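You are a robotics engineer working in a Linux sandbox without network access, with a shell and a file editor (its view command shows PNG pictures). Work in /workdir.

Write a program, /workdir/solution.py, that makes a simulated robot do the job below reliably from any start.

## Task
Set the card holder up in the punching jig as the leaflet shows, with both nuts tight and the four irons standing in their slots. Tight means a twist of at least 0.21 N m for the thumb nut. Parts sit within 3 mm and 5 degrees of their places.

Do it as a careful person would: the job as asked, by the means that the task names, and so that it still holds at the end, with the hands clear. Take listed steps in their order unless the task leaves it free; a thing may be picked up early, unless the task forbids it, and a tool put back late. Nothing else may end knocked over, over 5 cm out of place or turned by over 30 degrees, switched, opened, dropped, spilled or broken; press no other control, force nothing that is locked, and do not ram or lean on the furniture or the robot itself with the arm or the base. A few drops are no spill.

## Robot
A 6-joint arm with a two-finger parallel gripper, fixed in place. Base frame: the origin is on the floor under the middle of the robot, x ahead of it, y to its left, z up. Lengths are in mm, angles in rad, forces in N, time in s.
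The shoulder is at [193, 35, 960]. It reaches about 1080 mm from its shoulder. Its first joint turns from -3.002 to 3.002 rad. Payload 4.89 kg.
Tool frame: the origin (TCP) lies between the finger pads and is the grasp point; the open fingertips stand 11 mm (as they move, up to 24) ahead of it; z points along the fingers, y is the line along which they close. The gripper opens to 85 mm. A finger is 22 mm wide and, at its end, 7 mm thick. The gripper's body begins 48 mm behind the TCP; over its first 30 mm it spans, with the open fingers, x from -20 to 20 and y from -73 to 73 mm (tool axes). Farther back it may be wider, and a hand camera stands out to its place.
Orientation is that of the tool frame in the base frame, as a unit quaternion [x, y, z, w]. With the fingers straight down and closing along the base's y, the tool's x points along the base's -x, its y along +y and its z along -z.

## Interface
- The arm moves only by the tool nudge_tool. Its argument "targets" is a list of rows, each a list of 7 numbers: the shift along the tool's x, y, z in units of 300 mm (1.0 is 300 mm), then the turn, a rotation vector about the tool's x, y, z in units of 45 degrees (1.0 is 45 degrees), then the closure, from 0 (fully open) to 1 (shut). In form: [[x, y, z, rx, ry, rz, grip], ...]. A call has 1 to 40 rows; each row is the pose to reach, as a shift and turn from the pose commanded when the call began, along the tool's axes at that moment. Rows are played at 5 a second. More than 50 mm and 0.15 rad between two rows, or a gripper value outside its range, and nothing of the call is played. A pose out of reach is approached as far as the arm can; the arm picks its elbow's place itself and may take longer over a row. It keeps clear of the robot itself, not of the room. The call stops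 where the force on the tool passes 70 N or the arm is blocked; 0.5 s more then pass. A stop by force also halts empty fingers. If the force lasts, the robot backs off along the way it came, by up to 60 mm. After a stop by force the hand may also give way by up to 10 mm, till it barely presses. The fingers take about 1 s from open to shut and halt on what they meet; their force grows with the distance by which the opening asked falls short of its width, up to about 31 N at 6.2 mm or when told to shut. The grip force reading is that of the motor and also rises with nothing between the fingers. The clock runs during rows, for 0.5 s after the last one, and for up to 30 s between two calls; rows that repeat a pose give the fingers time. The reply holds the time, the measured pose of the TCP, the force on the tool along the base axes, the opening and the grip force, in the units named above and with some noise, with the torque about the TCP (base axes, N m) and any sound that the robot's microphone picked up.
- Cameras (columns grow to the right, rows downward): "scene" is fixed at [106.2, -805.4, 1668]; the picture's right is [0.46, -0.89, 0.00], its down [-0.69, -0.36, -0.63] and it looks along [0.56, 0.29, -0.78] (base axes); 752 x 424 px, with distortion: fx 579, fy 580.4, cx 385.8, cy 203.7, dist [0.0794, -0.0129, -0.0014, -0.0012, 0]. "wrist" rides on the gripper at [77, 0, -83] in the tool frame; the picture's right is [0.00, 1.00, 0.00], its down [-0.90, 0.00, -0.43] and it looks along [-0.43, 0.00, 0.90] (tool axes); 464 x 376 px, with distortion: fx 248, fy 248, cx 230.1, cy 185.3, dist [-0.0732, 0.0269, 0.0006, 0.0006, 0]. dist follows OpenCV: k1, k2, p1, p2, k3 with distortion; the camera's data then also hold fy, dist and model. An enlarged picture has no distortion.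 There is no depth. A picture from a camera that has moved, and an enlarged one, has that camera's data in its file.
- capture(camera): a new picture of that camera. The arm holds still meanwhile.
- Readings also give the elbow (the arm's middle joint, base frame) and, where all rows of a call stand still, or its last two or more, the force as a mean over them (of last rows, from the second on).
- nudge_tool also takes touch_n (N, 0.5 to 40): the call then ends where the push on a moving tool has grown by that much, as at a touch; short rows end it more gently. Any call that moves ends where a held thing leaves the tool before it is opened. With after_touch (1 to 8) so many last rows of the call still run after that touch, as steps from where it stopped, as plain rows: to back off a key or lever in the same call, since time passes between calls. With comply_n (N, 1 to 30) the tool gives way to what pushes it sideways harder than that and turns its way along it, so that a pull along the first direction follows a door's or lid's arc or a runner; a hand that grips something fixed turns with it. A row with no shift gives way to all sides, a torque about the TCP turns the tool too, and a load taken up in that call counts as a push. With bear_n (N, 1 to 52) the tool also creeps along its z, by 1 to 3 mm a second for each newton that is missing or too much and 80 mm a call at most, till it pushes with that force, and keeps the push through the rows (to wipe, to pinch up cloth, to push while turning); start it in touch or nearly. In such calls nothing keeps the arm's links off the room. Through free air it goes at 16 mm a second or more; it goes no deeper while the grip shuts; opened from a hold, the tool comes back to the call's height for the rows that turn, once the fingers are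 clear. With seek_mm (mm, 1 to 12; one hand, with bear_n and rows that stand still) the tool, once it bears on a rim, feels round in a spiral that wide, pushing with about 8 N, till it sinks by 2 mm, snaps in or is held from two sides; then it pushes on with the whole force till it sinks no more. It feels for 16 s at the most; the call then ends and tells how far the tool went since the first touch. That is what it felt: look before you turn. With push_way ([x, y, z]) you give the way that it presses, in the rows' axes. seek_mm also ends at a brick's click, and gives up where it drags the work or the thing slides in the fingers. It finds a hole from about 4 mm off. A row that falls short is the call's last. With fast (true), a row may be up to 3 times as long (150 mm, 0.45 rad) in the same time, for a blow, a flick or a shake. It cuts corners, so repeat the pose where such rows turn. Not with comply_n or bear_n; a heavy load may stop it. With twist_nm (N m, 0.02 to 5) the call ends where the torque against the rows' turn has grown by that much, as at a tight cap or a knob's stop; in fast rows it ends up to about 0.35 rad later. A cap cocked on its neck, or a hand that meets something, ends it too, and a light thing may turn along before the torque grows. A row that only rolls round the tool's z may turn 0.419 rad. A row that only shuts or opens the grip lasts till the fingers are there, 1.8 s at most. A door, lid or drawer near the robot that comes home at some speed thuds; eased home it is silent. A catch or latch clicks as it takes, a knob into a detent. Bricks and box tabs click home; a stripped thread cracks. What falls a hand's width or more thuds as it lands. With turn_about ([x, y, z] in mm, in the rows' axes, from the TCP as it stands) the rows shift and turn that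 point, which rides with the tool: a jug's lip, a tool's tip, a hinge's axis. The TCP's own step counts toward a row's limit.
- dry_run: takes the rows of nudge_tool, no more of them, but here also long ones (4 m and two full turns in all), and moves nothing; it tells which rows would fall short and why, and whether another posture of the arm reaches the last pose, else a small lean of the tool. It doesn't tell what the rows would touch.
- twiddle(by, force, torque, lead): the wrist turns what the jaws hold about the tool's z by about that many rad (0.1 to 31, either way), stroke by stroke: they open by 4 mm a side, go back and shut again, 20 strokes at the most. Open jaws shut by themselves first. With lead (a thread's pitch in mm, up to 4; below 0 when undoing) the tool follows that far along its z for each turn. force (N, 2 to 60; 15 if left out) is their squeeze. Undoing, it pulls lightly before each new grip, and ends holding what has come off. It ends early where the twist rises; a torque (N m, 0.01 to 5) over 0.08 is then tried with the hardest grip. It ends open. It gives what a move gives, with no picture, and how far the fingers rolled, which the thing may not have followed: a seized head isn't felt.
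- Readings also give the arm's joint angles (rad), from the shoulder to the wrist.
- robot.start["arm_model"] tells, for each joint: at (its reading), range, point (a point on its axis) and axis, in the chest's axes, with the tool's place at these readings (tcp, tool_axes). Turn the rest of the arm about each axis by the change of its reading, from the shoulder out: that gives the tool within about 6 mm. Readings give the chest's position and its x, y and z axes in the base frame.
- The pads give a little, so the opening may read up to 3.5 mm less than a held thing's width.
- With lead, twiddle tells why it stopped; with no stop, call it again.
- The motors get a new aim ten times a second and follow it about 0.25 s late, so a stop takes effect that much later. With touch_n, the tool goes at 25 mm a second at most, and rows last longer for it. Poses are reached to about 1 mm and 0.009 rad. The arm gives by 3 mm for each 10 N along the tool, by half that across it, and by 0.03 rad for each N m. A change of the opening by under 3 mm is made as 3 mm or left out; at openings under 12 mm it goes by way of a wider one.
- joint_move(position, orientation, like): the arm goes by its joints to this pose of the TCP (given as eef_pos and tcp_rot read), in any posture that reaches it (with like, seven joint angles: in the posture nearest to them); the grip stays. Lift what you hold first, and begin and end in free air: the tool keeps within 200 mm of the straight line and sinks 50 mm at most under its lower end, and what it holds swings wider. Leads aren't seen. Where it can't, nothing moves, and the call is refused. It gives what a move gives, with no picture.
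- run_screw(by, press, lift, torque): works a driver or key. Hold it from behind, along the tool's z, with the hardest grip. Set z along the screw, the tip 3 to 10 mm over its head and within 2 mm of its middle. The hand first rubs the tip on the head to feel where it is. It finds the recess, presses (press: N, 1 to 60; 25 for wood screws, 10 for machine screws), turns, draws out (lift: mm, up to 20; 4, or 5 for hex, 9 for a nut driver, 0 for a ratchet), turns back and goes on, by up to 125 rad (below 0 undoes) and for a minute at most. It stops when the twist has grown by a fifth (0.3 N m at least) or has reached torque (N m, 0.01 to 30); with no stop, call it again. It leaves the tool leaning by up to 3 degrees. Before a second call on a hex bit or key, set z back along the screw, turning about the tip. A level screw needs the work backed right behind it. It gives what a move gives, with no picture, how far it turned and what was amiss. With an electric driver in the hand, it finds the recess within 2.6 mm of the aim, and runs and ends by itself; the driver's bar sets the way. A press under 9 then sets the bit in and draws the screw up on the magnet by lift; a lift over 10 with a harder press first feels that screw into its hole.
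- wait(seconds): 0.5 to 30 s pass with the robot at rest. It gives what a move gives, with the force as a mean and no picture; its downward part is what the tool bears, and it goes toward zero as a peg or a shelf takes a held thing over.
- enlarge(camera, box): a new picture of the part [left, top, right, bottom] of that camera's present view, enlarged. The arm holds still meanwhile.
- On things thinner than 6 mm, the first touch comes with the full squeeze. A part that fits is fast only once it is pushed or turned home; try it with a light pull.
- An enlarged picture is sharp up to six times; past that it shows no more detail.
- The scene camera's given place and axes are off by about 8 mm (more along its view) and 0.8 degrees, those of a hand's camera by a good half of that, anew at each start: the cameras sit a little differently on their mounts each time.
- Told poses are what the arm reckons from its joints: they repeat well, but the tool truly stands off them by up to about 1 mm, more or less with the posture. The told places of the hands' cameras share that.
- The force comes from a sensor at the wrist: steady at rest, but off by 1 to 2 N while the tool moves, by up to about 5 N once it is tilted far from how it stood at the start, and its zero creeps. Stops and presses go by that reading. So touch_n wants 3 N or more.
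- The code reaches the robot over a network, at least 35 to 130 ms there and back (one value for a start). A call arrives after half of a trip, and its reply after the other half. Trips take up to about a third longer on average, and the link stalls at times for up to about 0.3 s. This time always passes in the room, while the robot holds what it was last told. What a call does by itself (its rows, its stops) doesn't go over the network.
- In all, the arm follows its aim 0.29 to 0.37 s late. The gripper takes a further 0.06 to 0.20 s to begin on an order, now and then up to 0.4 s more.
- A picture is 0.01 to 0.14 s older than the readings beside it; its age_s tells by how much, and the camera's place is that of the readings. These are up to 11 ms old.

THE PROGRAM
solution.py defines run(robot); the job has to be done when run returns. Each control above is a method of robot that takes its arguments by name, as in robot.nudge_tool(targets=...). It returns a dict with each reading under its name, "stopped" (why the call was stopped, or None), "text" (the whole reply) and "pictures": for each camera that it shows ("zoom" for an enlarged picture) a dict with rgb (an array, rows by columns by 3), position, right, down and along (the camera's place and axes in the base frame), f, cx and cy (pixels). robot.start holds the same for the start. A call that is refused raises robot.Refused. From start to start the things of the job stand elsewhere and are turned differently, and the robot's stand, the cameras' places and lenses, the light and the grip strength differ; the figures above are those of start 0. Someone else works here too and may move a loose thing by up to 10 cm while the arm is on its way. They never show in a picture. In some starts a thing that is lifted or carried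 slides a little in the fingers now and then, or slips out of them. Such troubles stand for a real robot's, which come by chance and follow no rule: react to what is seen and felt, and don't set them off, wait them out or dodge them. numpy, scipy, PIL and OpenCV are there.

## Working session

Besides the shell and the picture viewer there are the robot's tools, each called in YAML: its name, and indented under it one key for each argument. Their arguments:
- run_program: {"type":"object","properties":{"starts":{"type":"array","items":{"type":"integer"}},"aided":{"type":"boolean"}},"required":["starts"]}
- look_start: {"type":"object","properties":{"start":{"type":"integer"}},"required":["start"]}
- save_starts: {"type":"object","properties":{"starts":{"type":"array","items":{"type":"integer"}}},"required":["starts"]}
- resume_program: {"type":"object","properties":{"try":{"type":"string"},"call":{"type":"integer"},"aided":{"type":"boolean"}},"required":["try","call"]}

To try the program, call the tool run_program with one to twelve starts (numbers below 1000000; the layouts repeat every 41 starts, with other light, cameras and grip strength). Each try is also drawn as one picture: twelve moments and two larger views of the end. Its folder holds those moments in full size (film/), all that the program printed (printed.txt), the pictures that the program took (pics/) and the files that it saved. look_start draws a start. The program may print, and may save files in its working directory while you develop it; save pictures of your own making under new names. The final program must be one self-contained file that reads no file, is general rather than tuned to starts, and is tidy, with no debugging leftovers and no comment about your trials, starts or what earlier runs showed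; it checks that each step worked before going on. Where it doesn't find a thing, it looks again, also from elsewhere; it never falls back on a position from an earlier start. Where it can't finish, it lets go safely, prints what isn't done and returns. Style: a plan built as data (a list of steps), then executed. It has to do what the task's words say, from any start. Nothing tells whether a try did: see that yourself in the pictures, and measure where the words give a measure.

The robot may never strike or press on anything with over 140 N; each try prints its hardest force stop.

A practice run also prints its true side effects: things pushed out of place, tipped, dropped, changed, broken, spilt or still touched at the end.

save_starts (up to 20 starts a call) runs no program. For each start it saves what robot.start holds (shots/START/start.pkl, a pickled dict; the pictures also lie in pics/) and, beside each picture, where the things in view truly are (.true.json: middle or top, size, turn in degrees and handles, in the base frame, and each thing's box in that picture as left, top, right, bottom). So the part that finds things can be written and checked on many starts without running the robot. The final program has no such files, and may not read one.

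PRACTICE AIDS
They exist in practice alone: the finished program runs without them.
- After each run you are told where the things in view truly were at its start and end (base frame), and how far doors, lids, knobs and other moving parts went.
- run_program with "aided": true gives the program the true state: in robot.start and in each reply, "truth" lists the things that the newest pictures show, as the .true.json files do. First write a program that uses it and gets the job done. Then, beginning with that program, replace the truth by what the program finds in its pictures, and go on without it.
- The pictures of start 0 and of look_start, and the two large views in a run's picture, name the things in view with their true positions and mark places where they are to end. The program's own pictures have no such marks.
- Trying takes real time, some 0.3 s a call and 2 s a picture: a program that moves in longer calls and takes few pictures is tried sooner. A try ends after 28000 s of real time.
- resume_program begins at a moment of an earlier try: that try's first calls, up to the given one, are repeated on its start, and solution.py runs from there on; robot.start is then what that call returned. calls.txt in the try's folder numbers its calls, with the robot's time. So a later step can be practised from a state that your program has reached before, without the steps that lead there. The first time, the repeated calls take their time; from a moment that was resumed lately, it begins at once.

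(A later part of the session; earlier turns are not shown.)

```bash
cd /workdir; cat src/c_*.py src/d_*.py
```

```text
# ---------------------------------------------------------------- pictures


class View:
    """One picture, with the camera's place corrected by the error of its mount."""

    def __init__(self, picture, mount=np.zeros(6)):
        self.rgb = picture["rgb"].astype(np.float32)
        u, _, vt = np.linalg.svd(np.array([picture["right"], picture["down"], picture["along"]]).T)
        self.told = frame(picture["position"], u @ vt)
        self.focal = np.array([picture["f"], picture.get("fy", picture["f"])])
        self.centre = np.array([picture["cx"], picture["cy"]])
        self.dist = picture.get("dist", np.zeros(5))
        self.remount(mount)

    def remount(self, mount):
        self.camera = stepped(self.told, mount)
        self.eye = self.camera[:3, 3]

    def project(self, points):
        local = (np.asarray(points, float) - self.eye) @ self.camera[:3, :3]
        flat = local[..., :2] / np.maximum(local[..., 2:], 1.0)
        if np.any(self.dist):
            square = np.minimum((flat ** 2).sum(-1, keepdims=True), 2.0)
            flat = flat * (1 + self.dist[0] * square + self.dist[1] * square ** 2)
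        return flat * self.focal + self.centre

    def shows(self, pixels, margin=3):
        size = np.array(self.rgb.shape[1::-1])
        return ((pixels > margin) & (pixels < size - 1 - margin)).all(-1)

    def sample(self, pixels):
        pixels = pixels.astype(np.float32)
        return cv2.remap(self.rgb, pixels[..., 0], pixels[..., 1], cv2.INTER_LINEAR, borderMode=cv2.BORDER_REPLICATE)


def tones(rgb):
    """Log colours: steps in them do not depend on the exposure or the colour cast."""
    return np.log(rgb + 12.0)


@dataclass
class Outline:
    """Points on a part's edges, in its frame."""
    points: np.ndarray
    along: np.ndarray       # the edge's direction
    outward: np.ndarray     # away from the part
    wall: np.ndarray        # height of the wall below, whose foot is the edge seen from outside
    tints: np.ndarray = None    # mixes of log colours, one of which falls across the edge

    def hollow(self):
        return replace(self, outward=-self.outward)

    def tinted(self, *tints):
        return replace(self, tints=np.array(tints, float))

    def seen(self, eye):
        """The edges of walls that face the eye move down to the wall's foot."""
        facing = ((eye - self.points) * self.outward).sum(1) > 0
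        return replace(self, points=self.points - np.outer(facing * self.wall, UP))


class Solid:
    """A part made of convex pieces, each given by its corners. Marks are edges that show within
    its silhouette; below the cut it goes on, or is hidden."""

    def __init__(self, pieces, spacing, tints, marks=(), cut=-math.inf):
        self.pieces, self.spacing, self.tints, self.marks, self.cut = pieces, spacing, np.array(tints, float), marks, cut
        self.points, self.wall = np.concatenate(pieces), np.zeros(1)

    def seen(self, eye):
        """The silhouette from this place."""
        ahead = unit(self.points.mean(0) - eye)
        right = unit(np.cross(ahead, (0.36, 0.48, 0.8)))
        plane = np.linalg.norm(eye) * np.array([right, np.cross(right, ahead)]).T

        def flat(points):
            return (points - eye) @ plane / ((points - eye) @ ahead)[:, None]

        hulls = [piece[cv2.convexHull(flat(piece).astype(np.float32), returnPoints=False)[:, 0]] for piece in self.pieces]
        sides = [(corners, unit(np.roll(corners, -1, 0) - corners)[:, ::-1] * (1, -1)) for corners in map(flat, hulls)]
        points, along = [], []
        for k, hull in enumerate(hulls):
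            edges = np.roll(hull, -1, 0) - hull
            marks = np.r_[0, np.cumsum(np.linalg.norm(np.roll(sides[k][0], -1, 0) - sides[k][0], axis=1))]
            stops = np.arange(self.spacing / 2, marks[-1], self.spacing)
            edge = np.searchsorted(marks, stops) - 1
            spots = hull[edge] + edges[edge] * ((stops - marks[edge]) / np.diff(marks)[edge])[:, None]
            free = spots[:, 2] > self.cut
            for corners, normals in sides[:k] + sides[k + 1:]:
                free &= (flat(spots) @ normals.T - (corners * normals).sum(1)).max(1) > 0.1
            points.append(spots[free])
            along.append(unit(edges[edge][free]))
        points, along = np.concatenate(points), np.concatenate(along)
        silhouette = Outline(points, along, unit(np.cross(points - eye, along)), np.zeros(len(points)))
        return joined([silhouette, *self.marks]).tinted(*self.tints)


def slabs(*sections, at=(0, 0)):
    """The corners of level rectangles, each given by half its length and width, and its height."""
    return np.array([(at[0] + i * half_x, at[1] + j * half_y, z) for half_x, half_y, z in sections for i in (-1, 1) for j in (-1, 1)])


def drum(radius, top, foot):
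    return np.concatenate([ring(radius, 32, (0, 0, z)).points for z in (top, foot)])


def curve(points, wall=0.0, face=UP):
    """An edge through these points, running anticlockwise round a face."""
    points = np.asarray(points, float)
    along = unit(np.gradient(points, axis=0))
    return Outline(points, along, np.cross(along, face), np.full(len(points), float(wall)))


def line(a, b, spacing, margin=0.0, wall=0.0, face=UP):
    a, b = np.array(a, float), np.array(b, float)
    length = np.linalg.norm(b - a)
    shares = np.linspace(margin, length - margin, max(2, int((length - 2 * margin) / spacing) + 1)) / length
    return curve(a + shares[:, None] * (b - a), wall, face)


def joined(outlines):
    return Outline(*(np.concatenate([getattr(each, name) for each in outlines]) for name in ("points", "along", "outward", "wall")))


def box(half_x, half_y, spacing, margin, at=(0, 0, 0), wall=0.0):
    corners = np.array([(-half_x, -half_y, 0), (half_x, -half_y, 0), (half_x, half_y, 0), (-half_x, half_y, 0)]) + at
    return joined([line(corners[k - 1], corners[k], spacing, margin, wall) for k in range(4)])


def ring(radius, count, at=(0, 0, 0), wall=0.0, arc=2 * math.pi):
    angles = math.pi + ((np.arange(count) + 0.5) / count - 0.5) * arc
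    outward = np.c_[np.cos(angles), np.sin(angles), np.zeros(count)]
    return Outline(outward * radius + at, np.cross(UP, outward), outward, np.full(count, float(wall)))


def trace(view, outline, pose, reach):
    """Look for the edge within reach (mm) of each point. Returns the points, where in the picture
    their edges are, the edges' normals there, which were found, and the pixels to a mm."""
    outline = outline.seen(carry(np.linalg.inv(pose), view.eye))
    points = outline.points
    pixels = view.project(carry(pose, points))
    along = unit(view.project(carry(pose, points + 0.1 * outline.along)) - pixels)
    normals = along[:, ::-1] * (1, -1)
    normals *= np.sign(((view.project(carry(pose, points + 0.1 * outline.outward)) - pixels) * normals).sum(1))[:, None]
    scale = view.focal[0] / np.linalg.norm(pose[:3, 3] - view.eye)
    span = math.ceil(max(2.0, reach * scale))
    offsets = np.arange(-span - 3, span + 3.01, 0.5)
    across = pixels[:, None] + normals[:, None] * offsets[None, :, None]
    colours = sum(view.sample(across + k * along[:, None]) for k in (-2, -1, 0, 1, 2)) / 5
    slope = 2 * gaussian_filter1d(colours, 2.0, axis=1, order=1, mode="nearest")
    fall = (-(slope / (colours + 12.0)) @ outline.tints.T).max(2)
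    steep = np.linalg.norm(slope, axis=2)
    rows = np.arange(len(points))
    peak = (fall * np.exp(-0.5 * (offsets / span) ** 2))[:, 6:-6].argmax(1) + 6
    near = peak[:, None] + np.arange(-3, 4)
    best = near[rows, steep[rows[:, None], near].argmax(1)]
    before, top, after = (steep[rows, best + k] for k in (-1, 0, 1))
    found_at = offsets[best] + 0.5 * np.clip(0.5 * (before - after) / np.minimum(before - 2 * top + after, -1e-6), -1, 1)
    found = view.shows(pixels) & (fall[rows, peak] > 0.018) & (top > 1.5)
    return points, pixels + normals * found_at[:, None], normals, found, scale


def solve(misses, sigmas, start, softness):
    """Robust least squares; sigmas tell how far each unknown is likely to be from zero."""
    sigmas, values = np.asarray(sigmas, float), np.array(start, float)
    free = np.flatnonzero(sigmas)
    for _ in range(4):
        miss = misses(values)
        slopes = np.stack([(misses(values + 1e-3 * sigmas * (np.arange(len(sigmas)) == k)) - miss) / 1e-3 for k in free], 1)
        weights = 1 / (softness ** 2 + miss ** 2) / (1 + (miss / (3 * softness)) ** 2)
        normal = slopes.T @ (slopes * weights[:, None]) + np.eye(len(free))
        values[free] -= sigmas[free] * np.linalg.solve(normal, slopes.T @ (weights * miss) + values[free] / sigmas[free])
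    return values


def edge_misses(views, traces, pose):
    """How far (mm) the traced edges lie from where the pose puts them."""
    return np.concatenate([((view.project(carry(pose, points[found])) - edges[found]) * normals[found]).sum(1) / scale
                           for view, (points, edges, normals, found, scale) in zip(views, traces)])


def agreement(views, traces, pose):
    """The share of the outline that lies on edges, among the edges of the direction that fares worst."""
    within = max(0.35, 0.9 / min(scale for *_, scale in traces))
    ways = np.concatenate([normals[found] for _, _, normals, found, _ in traces])[np.abs(edge_misses(views, traces, pose)) < within]
    whole = np.concatenate([normals * np.where(view.shows(edges), 1.0, 0.4)[:, None]
                            for view, (_, edges, normals, *_) in zip(views, traces)])
    return float(np.linalg.eigvals(np.linalg.solve(whole.T @ whole + 1e-6 * np.eye(2), ways.T @ ways)).real.min())


def refine(views, shape, guess, sigmas, reach, about=None):
    """Fit a shape to the pictures, by shifts and turns in its own frame or in another.
    Returns its pose and how well it agrees with them."""
    about, step = guess if about is None else about, np.zeros(6)

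    def posed(step):
        return stepped(about, step) @ seen_from(about, guess)

    for span in [reach * 0.55 ** k for k in range(8) if reach * 0.55 ** k > 0.6] + [0.6, 0.6]:
        traces = [trace(view, shape, posed(step), span) for view in views]
        step = solve(lambda values: edge_misses(views, traces, posed(values)), sigmas, step, span / 4)
    return posed(step), agreement(views, traces, posed(step))


def calibrate(views, outline, guess):
    """Find the error of the hand camera's mount, and the pose of a level part that all the views show."""
    values = np.zeros(9)

    def posed(values):
        for view in views:
            view.remount(values[:6])
        return stepped(guess, np.r_[values[6:8], 0, 0, 0, values[8]])

    for span in (9, 6, 3.5, 2, 1, 0.7):
        traces = [trace(view, outline, posed(values), span) for view in views]
        values = solve(lambda values: edge_misses(views, traces, posed(values)), [4] * 3 + [0.01] * 3 + [10, 10, 0.05], values, span / 4)
    return values[:6], posed(values), agreement(views, traces, posed(values))


def plan_view(view, centre, half, cell):
    """The picture as a map of the level plane through centre, and which of its cells the camera sees."""
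    steps = np.arange(-half, half + 1) * cell
    pixels = view.project(np.stack([*np.meshgrid(steps, steps), np.zeros((len(steps),) * 2)], -1) + centre)
    blur = 0.4 * cell * view.focal[0] / np.linalg.norm(centre - view.eye)
    rgb = cv2.GaussianBlur(view.rgb, (0, 0), blur) if blur > 0.5 else view.rgb
    pixels = np.clip(pixels, -10, 10000).astype(np.float32)
    return cv2.remap(rgb, pixels[..., 0], pixels[..., 1], cv2.INTER_LINEAR, borderMode=cv2.BORDER_REPLICATE), view.shows(pixels)


def edge_maps(rgb, seen, tint, directions):
    """For each direction, how clearly the tint falls that way at or beside each cell."""
    feature = cv2.GaussianBlur((tones(rgb) @ tint).astype(np.float32), (0, 0), 0.8)
    fall = -np.stack(np.gradient(feature)[::-1], -1)
    size = np.linalg.norm(fall, axis=-1) + 1e-6
    clear = seen * size ** 2 / (size ** 2 + 0.05 ** 2)
    maps = []
    for angle in np.arange(directions) * 2 * math.pi / directions:
        agree = np.maximum(0, fall @ (math.cos(angle), math.sin(angle)) / size) ** 8
        maps.append(cv2.blur(cv2.dilate((clear * agree).astype(np.float32), np.ones((3, 3))), (2, 2)))
    return np.array(maps)


def stencil(shape, pose, eye, centre, cell, directions):
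    """Some points of the outline, cast from the eye on the map round centre: their cells and the directions that they face."""
    outline = shape.seen(carry(np.linalg.inv(pose), eye))
    picks = np.linspace(0, len(outline.points) - 1, min(len(outline.points), 64)).astype(int)

    def cast(points):
        rays = carry(pose, points[picks]) - eye
        return (eye - centre + rays * (centre[2] - eye[2]) / rays[:, 2:])[:, :2]

    points = cast(outline.points)
    ways = (cast(outline.points + 0.1 * outline.along) - points)[:, ::-1] * (1, -1)
    ways *= np.sign(((cast(outline.points + 0.1 * outline.outward) - points) * ways).sum(1))[:, None]
    bins = np.rint(np.arctan2(ways[:, 1], ways[:, 0]) / (2 * math.pi) * directions).astype(int) % directions
    return np.rint(np.clip(points / cell, -150, 150)).astype(int), bins


def search(views, shape, poses, radius, cell, count):
    """The likeliest among these poses, each moved level by up to radius. Returns them with their scores, from 0 to 1."""
    directions, inner = 24, math.ceil(radius / cell)
    centre = np.mean([middle_of(shape, pose) for pose in poses], axis=0) - shape.wall.mean() / 2 * UP
    eyes = [view.eye if radius < 0.4 * np.linalg.norm(view.eye - centre) else centre + 1e4 * UP for view in views]
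    stencils = [[stencil(shape, pose, eye, centre, cell, directions) for eye in eyes] for pose in poses]
    rim, side = max(np.abs(cells).max() for each in stencils for cells, _ in each) + 1, 2 * inner + 1
    maps = [np.max([edge_maps(rgb, seen, tint, directions) for tint in shape.tints], axis=0)
            for rgb, seen in (plan_view(view, centre, inner + rim, cell) for view in views)]
    best, which = np.zeros((side, side), np.float32), np.zeros((side, side), int)
    for index, each in enumerate(stencils):
        score = sum(sum(edges[k, y:y + side, x:x + side] for k, (x, y) in zip(bins, cells + rim)) / len(bins)
                    for edges, (cells, bins) in zip(maps, each)) / len(views)
        which[score > best] = index
        best = np.maximum(best, score)
    found = []
    for _ in range(count):
        row, column = np.unravel_index(best.argmax(), best.shape)
        shift = level((column - inner - 0.5) * cell, (row - inner - 0.5) * cell, 0)
        found.append((shift @ poses[which[row, column]], float(best[row, column])))
        cv2.circle(best, (int(column), int(row)), max(2, round(0.4 * rim)), 0, -1)
    return found


def middle_of(shape, pose):
    return carry(pose, (shape.points.min(0) + shape.points.max(0)) / 2)


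def size_of(shape):
    return float(np.linalg.norm(shape.points - middle_of(shape, np.eye(4)), axis=1).max())


def grain(shape):
    """The cell of a map and the step in yaw that suit a shape's size."""
    cell = float(np.clip(min(size_of(shape) / 25, np.ptp(shape.points[:, :2], axis=0).min() / 6), 0.7, 3.0))
    return cell, 1.5 * cell / size_of(shape)


def swung(shape, pose, swing):
    """The pose, turned by steps up to swing either way about the vertical through the shape's middle."""
    step, middle = grain(shape)[1], middle_of(shape, pose)
    count = round(swing / step)
    return [level(*middle, k * step) @ level(*-middle) @ pose for k in range(-count, count + 1)]


def locate(views, shape, guess, sigmas, radius, swing, about=None):
    """The best fit within radius and swing of the guess, and its agreement."""
    fits = [refine(views, shape, guess, sigmas, 3.0, about)]
    if fits[0][1] < 0.75:
        cell = grain(shape)[0]
        fits += [refine(views, shape, pose, sigmas, 2.5 * cell, about)
                 for pose, _ in search(views, shape, swung(shape, guess, swing), radius, cell, 3)]
    return max(fits, key=lambda fit: fit[1])
```

```bash
cd /workdir; cat src/e_*.py src/f_*.py
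```

```text
# ---------------------------------------------------------------- the things

USUAL_BENCH = 750.0
TRAY_FLOOR = 5.0
STUD = (54.55, -14.0)
STUD_TOP = 36.4
SLEEVE_TOP = 40.1
THREAD_PITCH = 1.25
NUT_TOP = 54.8
NUT_RUN = 8.0           # from resting on the stud to tight
STEEP = 0.55            # a lean of the hand beyond this is for parts that have fallen over
SNUG = 0.12             # N m at which a nut bears
TIGHT = 0.3             # N m that the nuts are given
TIGHT_ENOUGH = 0.245    # N m that will do where the fingers slip first; 0.21 is asked


def patch(half_x, half_y, z, at=(0, 0), spacing=14.0):
    """Points all over a level rectangle."""
    xs, ys = (np.linspace(-half, half, math.ceil(2 * half / spacing) + 1) for half in (half_x, half_y))
    return np.array([(at[0] + x, at[1] + y, z) for x in xs for y in ys])


def relief(*blocks):
    """Close points on the tops of blocks, each given by its middle, half its length and width, and its top."""
    return np.concatenate([patch(half_x, half_y, z, (x, y), 4.0) for x, y, half_x, half_y, z in blocks])


def rim(half_x, half_y):
    return [block for side in (-1, 1) for block in ((side * (half_x - 2), 0, 2, half_y, 0), (0, side * (half_y - 2), half_x, 2, 0))]


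@dataclass(frozen=True, eq=False)
class Fixture:
    """The jig or a tray."""
    name: str
    outline: Outline
    height: float
    score: float        # the least that a true sighting gets
    relief: np.ndarray


@dataclass(frozen=True)
class Grip:
    width: float
    opening: float      # on the way in
    release: float      # on letting go
    depth: float        # of the fingertips under the top face
    squeeze: float = FULL_GAP
    offset: float = 0.0     # along the part's y
    turn: float = 0.0       # of the hand from the part's x


@dataclass(frozen=True, eq=False)
class Kind:
    name: str
    outline: Outline
    half: tuple         # half its length and width
    height: float
    period: float       # the turn after which it is the same again; 0 if it is round
    grip: Grip
    tray: Fixture
    homes: tuple        # where the tray keeps it: x and y, and its top's height over the bench
    slack: float        # how far over its seat it may be let go
    guide: float = STUD_TOP     # the top of what guides it to its seat
    front: Outline = None       # what the hand camera sees of it in the fingers
    crest: np.ndarray = None    # its highest points
    body: Solid = None          # all of it, if it can fall over
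    falls: tuple = ()           # the tilts and rolls at which it then lies
    neck: float = 0.0           # how far under its top it is then gripped
    sway: float = 0.0           # how far it may lean where it stands
    play: tuple = (2.5, 0.07)   # how far it may seem shifted and turned from its seat
    sure: float = 0.4           # the least agreement at which it counts as seen
    warmth: tuple = (-9, 9)     # the range of its log ratio of red to blue

    def top(self):
        return patch(*self.half, 0) if self.crest is None else self.crest

    def hull(self):
        return np.concatenate([self.top(), patch(*self.half, -self.height)])

    def is_iron(self):
        return self.height > 100

    def slop(self):
        """How it may differ from a guess where it stands."""
        return 3, 3, 0.4, self.sway, self.sway, 0.04 if self.period else 0

    def shape(self, pose):
        """What is to be seen of it from above when it lies so."""
        return self.body if fallen(pose) else self.outline

    def shape_in_hand(self, hold):
        """What is to be seen of it when it is held so."""
        askew = abs(hold[1, 1]) < 0.7 if self.is_iron() else lean_of(hold) > STEEP
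        return self.body if askew and self.body else self.front or self.outline

    def resting(self, tilt=0.0, roll=0.0):
        """Its pose from the spot under its middle, with its foot the way of x if it is tilted."""
        pose = stepped(np.eye(4), (0, 0, 0, 0, -tilt, 0)) @ level(0, 0, self.height / 2, roll)
        return raised(pose, -carry(pose, self.body.points if self.body else self.hull())[:, 2].min())


def fallen(pose):
    return tilt_of(pose) > 0.5


def pocket_outline():
    xs = np.linspace(47, -47, 24)
    return joined([line((-50, 19, 0), (-50, -19, 0), 4, 4, 1.5), line((-50, -19, 0), (50, -19, 0), 4, 5, 1.5),
                   line((50, -19, 0), (50, 19, 0), 4, 4, 1.5), curve(np.c_[xs, 15 - 4 * np.cos(xs * math.pi / 50), 0 * xs], 1.5)])


def iron_front(blade):
    """The edges of an iron seen along its blade, of which this is half the width."""
    edges = [((-4, -3.2, 0), (-4, 3.2, 0), 0.8), ((-4, -1.2, -60), (-4, 1.2, -60), 0.6), ((-blade, -1.2, -70.3), (-blade, 1.2, -70.3), 0.6)]
    for side in (-1, 1):
        edges += [((-4, 4 * side, -37), (-4, 4 * side, -55), 2), ((-4, 3.8 * side, -57.5), (-4, 2.4 * side, -65), 1.5),
                  ((-blade, 1.8 * side, -72), (-blade, 1.8 * side, -92), 2.5)]
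    return joined([line(a, b, spacing, face=(-1, 0, 0)) for a, b, spacing in edges]).tinted(*ANY_STEP)


def iron_body(blade):
    return Solid([slabs((4, 4, 0), (4, 4, -56.5), (4, 3.3, -60.5)),
                  slabs((4, 3.3, -60.5), (blade, 1.8, -70.3), (blade, 1.8, -94), (blade - 0.5, 0.5, -104.5))], 2.0, ANY_STEP)


def iron(name, blade, places):
    handle = Solid([slabs((4, 4, -0.8), (4, 4, -36))], 1.2, ANY_STEP, [box(4, 4, 1.2, 0.8, (0, 0, -0.8))], cut=-35)
    return Kind(name, handle, (blade, 4), 105, math.pi,
                Grip(8, 18, 20, 26), IRON_TRAY, tuple((x, -49, 110) for x in places), 3.6, SLEEVE_TOP, iron_front(blade),
                body=iron_body(blade), falls=((math.pi / 2, 0), (math.pi / 2, math.pi / 2)), neck=22, sway=0.04, play=(4.6, 0.25), sure=0.58,
                warmth=(-9, 0.15))


ANY_STEP = [sign * np.array(tint) for tint in ((0.4, 0.4, 0.4), (1, 0, -1), (1, -1, 0)) for sign in (1, -1)]
BRASS, GREEN, YELLOW = (0, 1.2, -0.6), (0, 0.7, 0), (0, 1, -1)
SLEEVES = [((side * 45.5, 19, 0), 5.37, 10.47) for side in (-1, 1)] + [((side * 16, -28, 0), 14.45, 5.38) for side in (-1, 1)]
STUD_TOPS = joined([ring(3.4, 16, (side * STUD[0], STUD[1], STUD_TOP - 0.5)) for side in (-1, 1)]).tinted((0.7, 0, 0))

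JIG = Fixture("punching jig", box(84.9, 54.9, 4, 5, wall=13).tinted((-1, 1.1, 0)), 14, 0.55,
              relief((0, 0, 85, 55, 0), *((x, y, 3, 3, 23) for x in (-36, 36) for y in (-37, 37)),
                     *((side * STUD[0], STUD[1], 3, 3, STUD_TOP) for side in (-1, 1))))
LEATHER_TRAY = Fixture("leather tray", box(194.3, 64.3, 8, 12, wall=12).tinted((0.5, 0, 0)), 12, 0.77,
                       relief(*rim(194, 64), *((x, 0, 5, 24, 1) for x in (-28, 28)), *((x, 0, 5, 11, 0.5) for x in (97, 153))))
IRON_TRAY = Fixture("iron tray", box(149.3, 79.3, 8, 12, wall=12).tinted((0.5, 0, 0)), 12, 0.77,
                    relief(*rim(149, 79), (-70, 10, 50, 5, -1), (-70, 52, 30, 4, -1), *((x, -45, 4, 4, 1) for x in (-115, -65)),
                           *((x, -49, half, 8, 20) for x, half in ((-15, 12), (30, 16), (75, 12), (120, 16)))))

PAD = Kind("punching pad", joined([box(50, 32, 5, 3, wall=wall) for wall in (0, 10)]).tinted((0, 0, 1)), (50, 32), 10, math.pi,
           Grip(64, 78, 72, 7.5), LEATHER_TRAY, ((-125, 0, 15),), 7.0, warmth=(-9, 0.35))
BACK = Kind("tan back panel", box(50, 34, 4, 5, wall=1.5).tinted((1, 0, -1)), (50, 34), 2, math.pi,
            Grip(68, 80, 75, 5, squeeze=3), LEATHER_TRAY, ((0, 0, 15),), 2.5, warmth=(0.85, 9))
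POCKET = Kind("brown pocket panel", pocket_outline().tinted((0, -1, 0), (1, -1, 0)), (50, 19), 2, 2 * math.pi,
              Grip(31, 48, 36, 4.3, squeeze=3, offset=-3.5), LEATHER_TRAY, ((125, 0, 14.5),), 3.8, warmth=(0.45, 9))
PLATE = Kind("clear guide plate",
             Solid([slabs((x, y, 0), (x, y, -20.6), at=at) for at, x, y in SLEEVES], 2.5, [GREEN, YELLOW],
                   [box(x - 1.72, y - 1.72, 2, 0.7, at).hollow() for at, x, y in SLEEVES]),
             (66, 34), 26.1, 2 * math.pi, Grip(20, 34, 30, 1.5, offset=2, turn=math.pi / 2), IRON_TRAY, ((-70, 30, 35.6),), 3.0,
             crest=np.concatenate([patch(x, y, 0, at) for at, x, y in SLEEVES] + [patch(8, 8, 15.3, (0, 2))]))
WASHER = Kind("fibre washer", ring(9, 32, wall=4).tinted((1, -1.2, 0)), (7, 7), 4, 0,
              Grip(18, 30, 23, 5), IRON_TRAY, ((-115, -45, 17), (-65, -45, 17)), 10.0)
NUT = Kind("thumb nut", joined([ring(13.6, 40), ring(4.45, 16).hollow()]).tinted(BRASS), (11, 11), 31, 0,
           Grip(28, 40, 40, 12), IRON_TRAY, ((50, 35, 36), (110, 35, 36)), 2.5,
           front=joined([ring(13.6, 40), ring(4.45, 16).hollow(), ring(8, 14, (0, 0, -31), arc=2.4)]).tinted(BRASS),
           body=Solid([drum(13.7, 0, -12), drum(8, -12, -31)], 1.5, [YELLOW]), falls=((1.28, 0), (math.pi, 0)), neck=6, play=(4, 0))
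NARROW = iron("narrow stitching iron", 7, (-15, 75))
WIDE = iron("wide stitching iron", 11, (30, 120))
KINDS = (PAD, BACK, POCKET, PLATE, WASHER, NUT, NARROW, WIDE)

# The leaflet leans back behind the iron tray; these points, in that tray's frame, cover it with some room to spare.
LEAFLET = np.array([(x, 95 - 0.2 * x + back, min(265, 1.37 * back) - IRON_TRAY.height)
                    for x in range(-140, 341, 20) for back in range(0, 241, 15)])


@lru_cache(maxsize=None)
def hand_points(gap):
    """Points on the hand and its camera, in the tool's frame."""
    fingers = [patch(half_x, out / 2, z, (0, side * (gap + out) / 2))
               for side in (-1, 1) for half_x, out, z in ((11, 8, tip_reach(gap)), (11, 10, 3), (14, 22, -15), (14, 26, -32))]
    body = [patch(*section) for section in ((20, max(55, gap / 2 + 31), -48), (38, 60, -80), (42, 45, -115), (42, 42, -150))]
    return np.concatenate(fingers + body + [patch(28, 25, z, (72, 0)) for z in (-62, -100)])


@lru_cache(maxsize=None)
def fingertip_points(*gaps):
    """Close points on the ends of the fingers at these openings, in the tool's frame."""
    return np.concatenate([patch(11, 3.5, tip_reach(gap) - back, (0, side * (gap / 2 + 3.5)), 4.0)
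                           for gap in gaps for side in (-1, 1) for back in (0, 8, 16, 24)])


def clearance(points, tops, slack):
    """The least room between these points and the things under these tops."""
    return float(np.maximum(cdist(points[:, :2], tops[:, :2]) - slack, points[:, 2:] - tops[:, 2]).min(initial=99))


@lru_cache(maxsize=None)
def pinch(width, lean, below, above):
    """The leaning tool's pose when its pads reach so far below the origin, and are centred on it up to so far above."""
    tool = tool_at((0, 0, 0), 0, lean)
    pad = carry(tool, [(x, 0, tip_reach(width) - back) for x in range(-11, 12) for back in range(37)])
    lowest = pad[:, 2].min()
    return level(-pad[pad[:, 2] < lowest + below + above, 0].mean(), 0, -below - lowest) @ tool


def grasp_of(kind, turn=0.0, lean=0.0, shift=0.0):
    """The tool's pose in the frame of an upright part, turned, leaning and shifted along the part so."""
    grip = kind.grip
    return level(shift, grip.offset, 0, grip.turn + turn) @ pinch(grip.width, lean, grip.depth, kind.top()[:, 2].max())


@dataclass(eq=False)
class Part:
    """One of the loose things."""
    kind: Kind
    home: np.ndarray                # its place in the tray
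    pose: np.ndarray                # where it was last seen or let go
    astray: bool = False            # it lies elsewhere than at home
    lost_near: np.ndarray = None    # where it went missing, as long as it has to be looked for
    blocked: tuple = ()             # poses of the tool that the fingers could not get down to

    def grasp(self, turn, lean, shift):
        """The tool's pose for taking it."""
        kind, tilt, foot = self.kind, tilt_of(self.pose), -self.pose[:3, 2]
        if not fallen(self.pose):
            return self.pose @ grasp_of(kind, turn, lean, shift)
        neck = carry(self.pose, (0, 0, -kind.neck - shift))
        girth = kind.grip.width / 2 * math.sin(tilt) + kind.neck * max(0.0, -math.cos(tilt))
        return level(*neck, math.atan2(foot[1], foot[0]) + turn) @ pinch(kind.grip.width, lean, min(girth - 1.3, 8), girth)

    def hold(self, tool):
        """Its pose in the frame of the tool that takes it, turned so that its -x side faces the hand camera if that makes no odds."""
        x, y, _ = -carry(seen_from(self.pose, tool), CAMERA_PLACE)
        turn, period = math.atan2(y, x), self.kind.period
        return seen_from(tool, self.pose @ level(0, 0, 0, turn - wrap(turn, period) if period else turn))


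@dataclass(frozen=True, eq=False)
class Step:
    action: str
    kind: Kind = None
    seat: np.ndarray = None     # in the jig's frame
    where: str = ""

    def __str__(self):
        return " ".join(filter(None, (self.action, "the", self.where, self.kind.name if self.kind else "bench")))


def on_stud(side, z):
    return level(side * STUD[0], STUD[1], z, math.pi / 2)


SIDES = (("left", -1), ("right", 1))
PLATE_SEAT = level(0, 0, SLEEVE_TOP)
PLAN = [
    Step("survey"),
    *(Step(action, PAD, level(0, 0, 10)) for action in ("lay", "smooth")),
    Step("lay", BACK, level(0, 0, 12)),
    *(Step(action, POCKET, level(0, -14.4, 14)) for action in ("lay", "smooth")),
    Step("lay", PLATE, PLATE_SEAT),
    *(Step("lay", WASHER, on_stud(side, 23.5), where) for where, side in SIDES),
    *(Step(action, NUT, on_stud(side, NUT_TOP + rise), where)
      for where, side in SIDES for action, rise in (("start", NUT_RUN), ("run down", 1))),
    *(Step(action, NUT, on_stud(side, NUT_TOP), where) for action in ("screw home", "tighten", "retighten") for where, side in SIDES),
    Step("gauge", PLATE, PLATE_SEAT),
    *(Step("stand", NARROW, level(side * 45.5, 19, 117, math.pi / 2), where) for where, side in SIDES),
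    *(Step("stand", WIDE, level(side * 16, -28, 119), where) for where, side in SIDES),
]


# ---------------------------------------------------------------- at the bench

SEEN = 0.3          # the least agreement at which an outline counts as seen
SLIDING = (3, 3, 0, 0, 0, 0.03)     # how the jig or a tray may differ from a guess
FLAT = 2.0          # how high a flat part may stand and still count as lying
STRAY = 250.0       # how far a part may get from where it went missing


def tinge(view, kind, pose):
    """What a wrong colour takes from a sighting's score. A standing iron mirrors the colours round it."""
    if kind.is_iron() and not fallen(pose):
        return 0.0
    core = [(0, 0, -z) for z in range(4, 92, 4)] if kind.is_iron() else patch(0.7 * kind.half[0], 0.3 * kind.half[1], 0, spacing=7)
    red, _, blue = np.median(tones(view.sample(view.project(carry(pose, [core])))[0]), axis=0)
    return 0.5 * abs(red - blue - np.clip(red - blue, *kind.warmth))


class Bench:
    """What is known of the bench, and moving and looking over it."""

    def __init__(self, robot):
        self.robot, self.arm = robot, Arm(robot)
        self.setbacks = Trouble, robot.Refused, ValueError, cv2.error
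        self.lens, self.lens_tool = View(robot.start["pictures"]["wrist"]), self.arm.pose
< truncated lines 296-338 >
... 17, tops[:, 2], -math.inf).max(1, initial=self.table + 34)
            height = max(height, (under + 10 - points[:, 2]).max())
        return height

    def move(self, *goals, **options):
        why = self.arm.move(*goals, **options)
        if why:
            raise Trouble(f"the arm stopped: {why}")

    def travel(self, goal):
        """Go up, over everything, and down to the goal or to the least safe height over it."""
        arm = self.arm
        goal = at_height(goal, min(max(goal[2, 3], self.safe_height([goal])), arm.ceiling(goal)))
        if goal[2, 3] < self.table + 20:
            raise Trouble("the place is out of reach")
        way = [arm.aim] + arm.path(goal, 15)
        height = self.safe_height(way)
        free = [tool for tool in way if arm.ceiling(tool) > height] or [max(way, key=arm.ceiling)]
        stops = [at_height(tool, max(tool[2, 3], min(height, arm.ceiling(tool)))) for tool in (way[0], free[0], free[-1], goal)]
        for stop in stops + [goal]:
            if not np.allclose(stop, arm.aim, atol=0.02):
                why = arm.move(stop, stride=20 if apart(stop, arm.aim) < 3 else 30 if self.held else 40)
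                if why and not (why == FELL_SHORT and stop is stops[0]):
                    raise Trouble(f"the arm stopped: {why}")

    def vantage(self, place, height, turn=0.0, aside=0.0):
        """The hand so high over a place, or as near to that as the arm reaches."""
        arm = self.arm
        radius, bearing = arm.polar(place)
        for out in np.arange(max(radius, 380), 370, -10):
            spot = (*(arm.axis + out * np.array([math.cos(bearing), math.sin(bearing)])), self.table + height)
            tool = tool_at(spot, arm.shoulder_turn(spot) + turn) @ level(0, aside, 0)
            if arm.reaches(raised(tool, 20)):
                return tool
        raise Trouble("the place is out of reach")

    def overlook(self, place, height, turn=0.0):
        self.travel(self.vantage(place, height, turn))
        return self.look()

    # -------- looking

    def look(self, points=None, margin=0.0):
        """A picture from the hand camera, enlarged on these points."""
        size = np.array(self.lens.rgb.shape[1::-1])
        centre, half = size / 2, size / 2
        if points is not None:
            self.lens.remount(self.mount)
            points = np.concatenate([points + shift for shift in patch(margin, margin, 0)])
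            pixels = self.lens.project(carry(self.lens_tool @ np.linalg.inv(self.arm.pose), points))
            low, high = pixels.min(0) - 6, pixels.max(0) + 6
            half = half / np.clip((size / (high - low)).min(), 1, 6)
            centre = np.clip((low + high) / 2, half, size - half)
        reply = self.robot.enlarge(camera="wrist", box=[int(edge) for edge in np.r_[centre - half, centre + half]])
        return View(reply["pictures"]["zoom"], self.mount)

    def sightings(self, view, fixture, centre, radius, cell):
        poses = [level(*centre, self.table + fixture.height, yaw) for yaw in np.arange(0, math.pi, 0.04)]
        return search([view], fixture.outline, poses, radius, cell, 2)

    def find_fixtures(self, wanted):
        """Follow up what the scene camera shows with the hand camera; with no lead, look from elsewhere.
        Returns the hand camera's picture of each."""
        arm, found, visited = self.arm, {}, []
        scene, bearing = View(self.robot.capture(camera="scene")["pictures"]["scene"]), arm.polar(arm.pose[:3, 3])[1]
        swings = [0.5, -0.5, 1.0, -1.0, 1.5, -1.5, 2.0, -2.0]
        while swings:
            leads = [(score - fixture.score, pose[:3, 3]) for fixture in wanted if fixture not in found
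                     for pose, score in self.sightings(scene, fixture, arm.axis, 1000, 5)
                     if score > fixture.score and all(np.linalg.norm(pose[:2, 3] - spot[:2]) > 60 for spot in visited)]
            if leads:
                spot = max(leads, key=lambda lead: lead[0])[1]
            else:
                way = bearing + swings.pop(0)
                spot = arm.axis + 620 * np.array([math.cos(way), math.sin(way)])
            visited.append(spot)
            view = self.overlook(spot, 310)
            for fixture in set(wanted) - set(found):
                pose, score = self.sightings(view, fixture, arm.pose[:2, 3], 330, 3)[0]
                pose, share = refine([view], fixture.outline, pose, (5, 5, 15, 0, 0, 0.05), 8)
                if score > fixture.score and share > SEEN:
                    self.places[fixture], found[fixture], bearing = pose, view, arm.polar(pose[:3, 3])[1]
            if len(found) == len(wanted):
                return found
            scene = View(self.robot.capture(camera="scene")["pictures"]["scene"])
        raise Trouble("not found: " + ", ".join(fixture.name for fixture in wanted if fixture not in found))

    def note_tray(self, tray, view):
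        """Fit the tray, tell its front from its back by what it keeps, and list its parts."""
        view.remount(self.mount)
        pose = refine([view], tray.outline, at_height(self.places[tray], self.table + tray.height), (5, 5, 0, 0, 0, 0.05), 10)[0]

        def stock(pose):
            homes = [(kind, pose @ level(x, y, z - tray.height)) for kind in KINDS if kind.tray is tray for x, y, z in kind.homes]
            return [Part(kind, home, home) for kind, home in homes]

        def evidence(pose):
            return sum(search([view], part.kind.outline, swung(part.kind.outline, part.pose, 0.05), 10, 1.5, 1)[0][1]
                       for part in stock(pose))

        self.places[tray] = max((pose, pose @ level(0, 0, 0, math.pi)), key=evidence)
        self.loose = [part for part in self.loose if part.kind.tray is not tray] + stock(self.places[tray])

    def feel(self, spot, stroke=None):
        """How much higher than thought a spot in the jig stands, by a light touch. Where it stands high, it gets the stroke."""
        arm = self.arm
        arm.opening = 0
        self.travel(tool_at(spot, arm.shoulder_turn(spot)))
        self.move(at_height(arm.aim, spot[2] + tip_reach(0) + 20), stride=4, touch_n=4)
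        if not arm.move(raised(arm.aim, -45), stride=1.5, touch_n=3):
            raise Trouble("the jig was not felt")
        rise = arm.pose[2, 3] - tip_reach(0) - spot[2]
        if stroke is not None and rise > FLAT:
            self.move(level(*stroke) @ arm.aim, stride=0.8)
        self.move(raised(arm.aim, 50), stride=20)
        arm.opening = FULL_GAP
        return rise

    def survey(self):
        """Find the jig and the trays, and set the hand camera right by the jig."""
        arm, views = self.arm, []
        sights = self.find_fixtures((JIG, LEATHER_TRAY, IRON_TRAY))
        for tray in (LEATHER_TRAY, IRON_TRAY):
            self.note_tray(tray, sights[tray])
        self.leaflet = carry(self.places[IRON_TRAY], LEAFLET)
        jig = self.places[JIG]
        for turn, ahead, aside, height in ((0, -15, 85, 190), (0, -15, -85, 190), (1.3, -15, 0, 150), (-2.2, -15, 0, 150),
                                           (-1.1, -40, 0, 130), (0, -15, 0, 100)):
            self.travel(tool_at(jig[:3, 3] + height * UP, arm.shoulder_turn(jig[:3, 3]) + turn) @ level(-ahead, aside, 0))
            views.append(self.look(carry(jig, JIG.outline.points), 12))
        self.mount, self.places[JIG], share = calibrate(views, JIG.outline, jig)
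        if share < 0.6:
            raise Trouble("the jig did not stay where it was seen")
        jig = raised(self.places[JIG], self.feel(self.places[JIG][:3, 3]))
        self.mount, jig, _ = calibrate(views, JIG.outline, jig)
        self.places[JIG] = max((jig, jig @ level(0, 0, 0, math.pi)),
                               key=lambda pose: refine(views, STUD_TOPS, pose, (1, 1, 1, 0, 0, 0.01), 1.5)[1])
        self.table = jig[2, 3] - JIG.height
        for tray in (LEATHER_TRAY, IRON_TRAY):
            self.note_tray(tray, sights[tray])

    def glance(self, fixture):
        """Look at the jig or a tray from here. Returns its pose, or None if it does not show near its place.
        Once the plate hides the jig's edges, the plate's sleeves tell where the jig is."""
        was, outline, offset = self.places[fixture], fixture.outline, np.eye(4)
        if fixture is JIG and self.plate_shift is not None:
            outline, offset = PLATE.outline, self.plate_shift @ PLATE_SEAT
        pose, share = locate([self.look(carry(was @ offset, outline.points), 10)], outline, was @ offset, SLIDING, 20, 0.2)
        pose = pose @ np.linalg.inv(offset)
        if apart(pose, was) > 2:
            return pose if share > 0.45 else None
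        return pose if share > SEEN else was if share > 0.15 else None

    def follow(self, fixture):
        """Look for the jig or a tray from here, or else from above. Returns its pose, and how far it has moved."""
        was, pose = self.places[fixture], self.glance(fixture)
        for turn in (0, 1.2, -1.2):
            if pose is None:
                view = self.overlook(was[:3, 3], 260 if fixture is JIG else 310, turn)
                fit, share = locate([view], fixture.outline, was, SLIDING, 140, 1.5)
                pose = fit if share > SEEN else None
        if pose is None:
            raise Trouble(f"the {fixture.name} is not to be seen")
        return pose, apart(pose, was) + 85 * abs(wrap(yaw_of(pose) - yaw_of(was)))

    def glance_at_jig(self):
        pose = self.glance(JIG)
        self.places[JIG] = self.places[JIG] if pose is None else pose

    def travel_to_jig(self, goal):
        """Go to the pose that goal() gives from the jig's place, and see that the jig is still there."""
        for _ in range(4):
            self.travel(goal())
            there = self.arm.aim
            self.places[JIG], way = self.follow(JIG)
            if way < 4:
                return None if self.arm.aim is there else self.travel(goal())
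        raise Trouble("the jig does not stay in its place")

    def tray_has_moved(self, tray):
        """See whether the tray is still in its place; if not, its parts have gone along."""
        pose, way = self.follow(tray)
        if way > 8:
            shift, self.places[tray] = pose @ np.linalg.inv(self.places[tray]), pose
            for part in self.loose:
                if part.kind.tray is tray:
                    part.home, part.pose = shift @ part.home, part.pose if part.astray else shift @ part.pose
        return way > 8

    # -------- finding what has gone astray

    def study(self, kind, lead, turn=0.0):
        """Look at a lead from two sides, and from two more if in doubt. Returns the best fit, at any height,
        or None if it is no such part."""
        shape, views = kind.shape(lead), []
        middle, cell = middle_of(shape, lead), grain(shape)[0]
        for aside in (-35, 35):
            self.travel(self.vantage(middle, middle[2] - self.table + 80 + size_of(shape), turn, aside))
            views.append(self.look(carry(lead, shape.points), 22))

        def hinge(pose):
            return level(*middle_of(shape, pose), math.atan2(pose[1, 2], pose[0, 2]))

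        floor = carry(lead, kind.hull())[:, 2].min() - self.table
        rolls = (0, math.pi / 2) if kind.is_iron() and fallen(lead) else (0,)
        tips = np.array([-5, 0, 5] if fallen(lead) else [0]) / size_of(shape)
        poses = [pose for roll, tip in product(rolls, tips) for pose in
                 swung(shape, stepped(hinge(lead), (0, 0, 0, 0, tip, 0)) @ seen_from(hinge(lead), lead) @ level(0, 0, 0, roll), 0.15)]
        leads = [search(views, shape, [raised(pose, rise - floor) for pose in poses], 20, cell, 1)[0] for rise in range(-3, 45, 3)]
        sigmas = (4, 4, 4, 0.01 if fallen(lead) else 0.15, 0.15, 0.06)
        fits = [refine(views, shape, pose, sigmas, reach * cell, hinge(pose))
                for pose, _ in sorted(leads, key=lambda lead: -lead[1])[:3] for reach in (2.5, 5)]
        pose, share = max(fits, key=lambda fit: fit[1])
        margin = share - tinge(views[0], kind, pose)
        margin += search(views, shape, [pose], 1, cell, 1)[0][1] - 1.3 if kind.is_iron() and fallen(pose) else -kind.sure - 0.14
        if -0.12 < margin < 0 and not turn:
            return self.study(kind, pose, 1.2)
        return pose if margin > 0 else None

    def leads(self, kind, spot, turn):
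        """What may be such a part, standing or fallen, in the square of 280 mm round a spot; the likeliest first."""
        self.travel(self.vantage(spot, 240, turn))
        found = []
        for corner in patch(70, 70, self.table, spot[:2], spacing=140):
            view = self.look(patch(75, 75, 12) + corner)
            for fall in kind.falls + ((0, 0),) * (not kind.is_iron()):
                pose = level(*corner) @ raised(kind.resting(*fall), 8)
                shape, swing = kind.shape(pose), math.pi if 0 < fall[0] < math.pi else kind.period / 2
                found += [(each, score - tinge(view, kind, each))
                          for each, score in search([view], shape, swung(shape, pose, swing), 75, grain(shape)[0], 3)]
        return [pose for pose, score in sorted(found, key=lambda lead: -lead[1])[:6] if score > (0.78 if kind.is_iron() else 0.55)]

    def is_other(self, part, pose):
        """Whether this is where a like part is known to be."""
        others = [each.pose for each in self.loose if each.kind.height == part.kind.height and each is not part]
        others += [self.places[JIG] @ step.seat for step in self.seated if step.kind is part.kind]
        middles = [carry(each, (0, 0, -part.kind.height / 2)) for each in [pose] + others]
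        return any(np.linalg.norm((middle - middles[0]) * (1, 1, 0.3)) < 12 for middle in middles[1:])

    def hunt(self, part, seat):
        """Look for a lost part where it lay last and where it was to go, and all round where it went missing."""
        kind, tried = part.kind, []
        self.arm.opening = FULL_GAP

        def leads():
            yield from (pose for pose in (part.pose, seat) if apart(pose, part.lost_near) < 120)
            for x, y, turn in [(0, 0, 0), *product((-110, 110), (-110, 110), [0]), (0, 0, 1.5)]:
                found = self.leads(kind, part.lost_near[:3, 3] + (x, y, 0), turn)
                yield from (pose for pose in found if apart(pose @ level(0, 0, -kind.height / 2), part.lost_near) < STRAY)
            yield from (part.pose, part.home, seat)

        for lead in leads():
            hull = carry(lead, kind.hull())
            if self.is_other(part, lead) or any(np.abs(hull - each).max() < 6 for each in tried):
                continue
            tried.append(hull)
            pose = self.study(kind, lead)
            if pose is not None and not self.is_other(part, pose):
                part.pose, part.lost_near = pose, None
                part.astray = fallen(pose) or np.linalg.norm((pose - part.home)[:3, 3]) > 5
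                return
        raise Trouble(f"the {kind.name} is not to be found")
```

```bash
cd /workdir; sed -n 20,72p src/f_bench.py
```

```text
class Bench:
    """What is known of the bench, and moving and looking over it."""

    def __init__(self, robot):
        self.robot, self.arm = robot, Arm(robot)
        self.setbacks = Trouble, robot.Refused, ValueError, cv2.error
        self.lens, self.lens_tool = View(robot.start["pictures"]["wrist"]), self.arm.pose
        self.mount = np.zeros(6)
        self.table = USUAL_BENCH
        self.places = {}
        self.leaflet = np.zeros((0, 3))
        self.loose = []
        self.seated = []
        self.plate_shift = None                 # from its seat, once it lies there
        self.held, self.hold = None, None       # the part in the fingers, and its pose in the tool's frame

    # -------- moving

    def obstacles(self, but=None, on_jig=True):
        """Points on the tops of all that stands on the bench."""
        tops = [self.leaflet] + [carry(part.pose, part.kind.hull()) for part in self.loose if part is not but]
        if JIG in self.places and on_jig:
            jig = self.places[JIG]
            tops += [carry(jig, [(side * STUD[0], STUD[1], STUD_TOP) for side in (-1, 1)])]
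            tops += [carry(jig @ step.seat, step.kind.top()) for step in self.seated]
        return np.concatenate(tops)

    def surroundings(self, part):
        """Close points on all that stands round a part and is higher than its underside."""
        tops = [carry(pose, fixture.relief) for fixture, pose in self.places.items()]
        tops += [carry(pose, patch(*kind.half, 0, spacing=4.0) if kind.crest is None else kind.crest)
                 for kind, pose in [(each.kind, each.pose) for each in self.loose if each is not part]
                 + [(step.kind, self.places[JIG] @ step.seat) for step in self.seated]]
        tops, hull = np.concatenate(tops), carry(part.pose, part.kind.hull())
        under = hull[:, 2].min() - tops[:, 2] if fallen(part.pose) else -part.kind.height - carry(np.linalg.inv(part.pose), tops)[:, 2]
        return tops[(np.linalg.norm(tops[:, :2] - part.pose[:2, 3], axis=1) < 90) & (under < -0.8)]

    def hand(self, tool, gap):
        """Points on the hand, and on the underside of the wrist."""
        outer, inner, across = self.arm.wrist(tool)
        joints = (outer, inner, inner - self.arm.side * across)
        return np.concatenate([carry(tool, hand_points(gap))] + [patch(45, 45, -60, spacing=30) + joint for joint in joints])

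    def safe_height(self, tools):
        """The least height of the TCP at which the hand and its load pass over everything along these poses."""
        load = carry(self.hold, self.held.kind.hull()) if self.held else np.zeros((0, 3))
        tops, height = self.obstacles(), -math.inf
        for tool in (at_height(tool, 0) for tool in tools):
            points = np.concatenate([self.hand(tool, max(self.arm.gap, self.arm.opening)), carry(tool, load)])
            under = np.where(cdist(points[:, :2], tops[:, :2]) < 17, tops[:, 2], -math.inf).max(1, initial=self.table + 34)
            height = max(height, (under + 10 - points[:, 2]).max())
        return height
```

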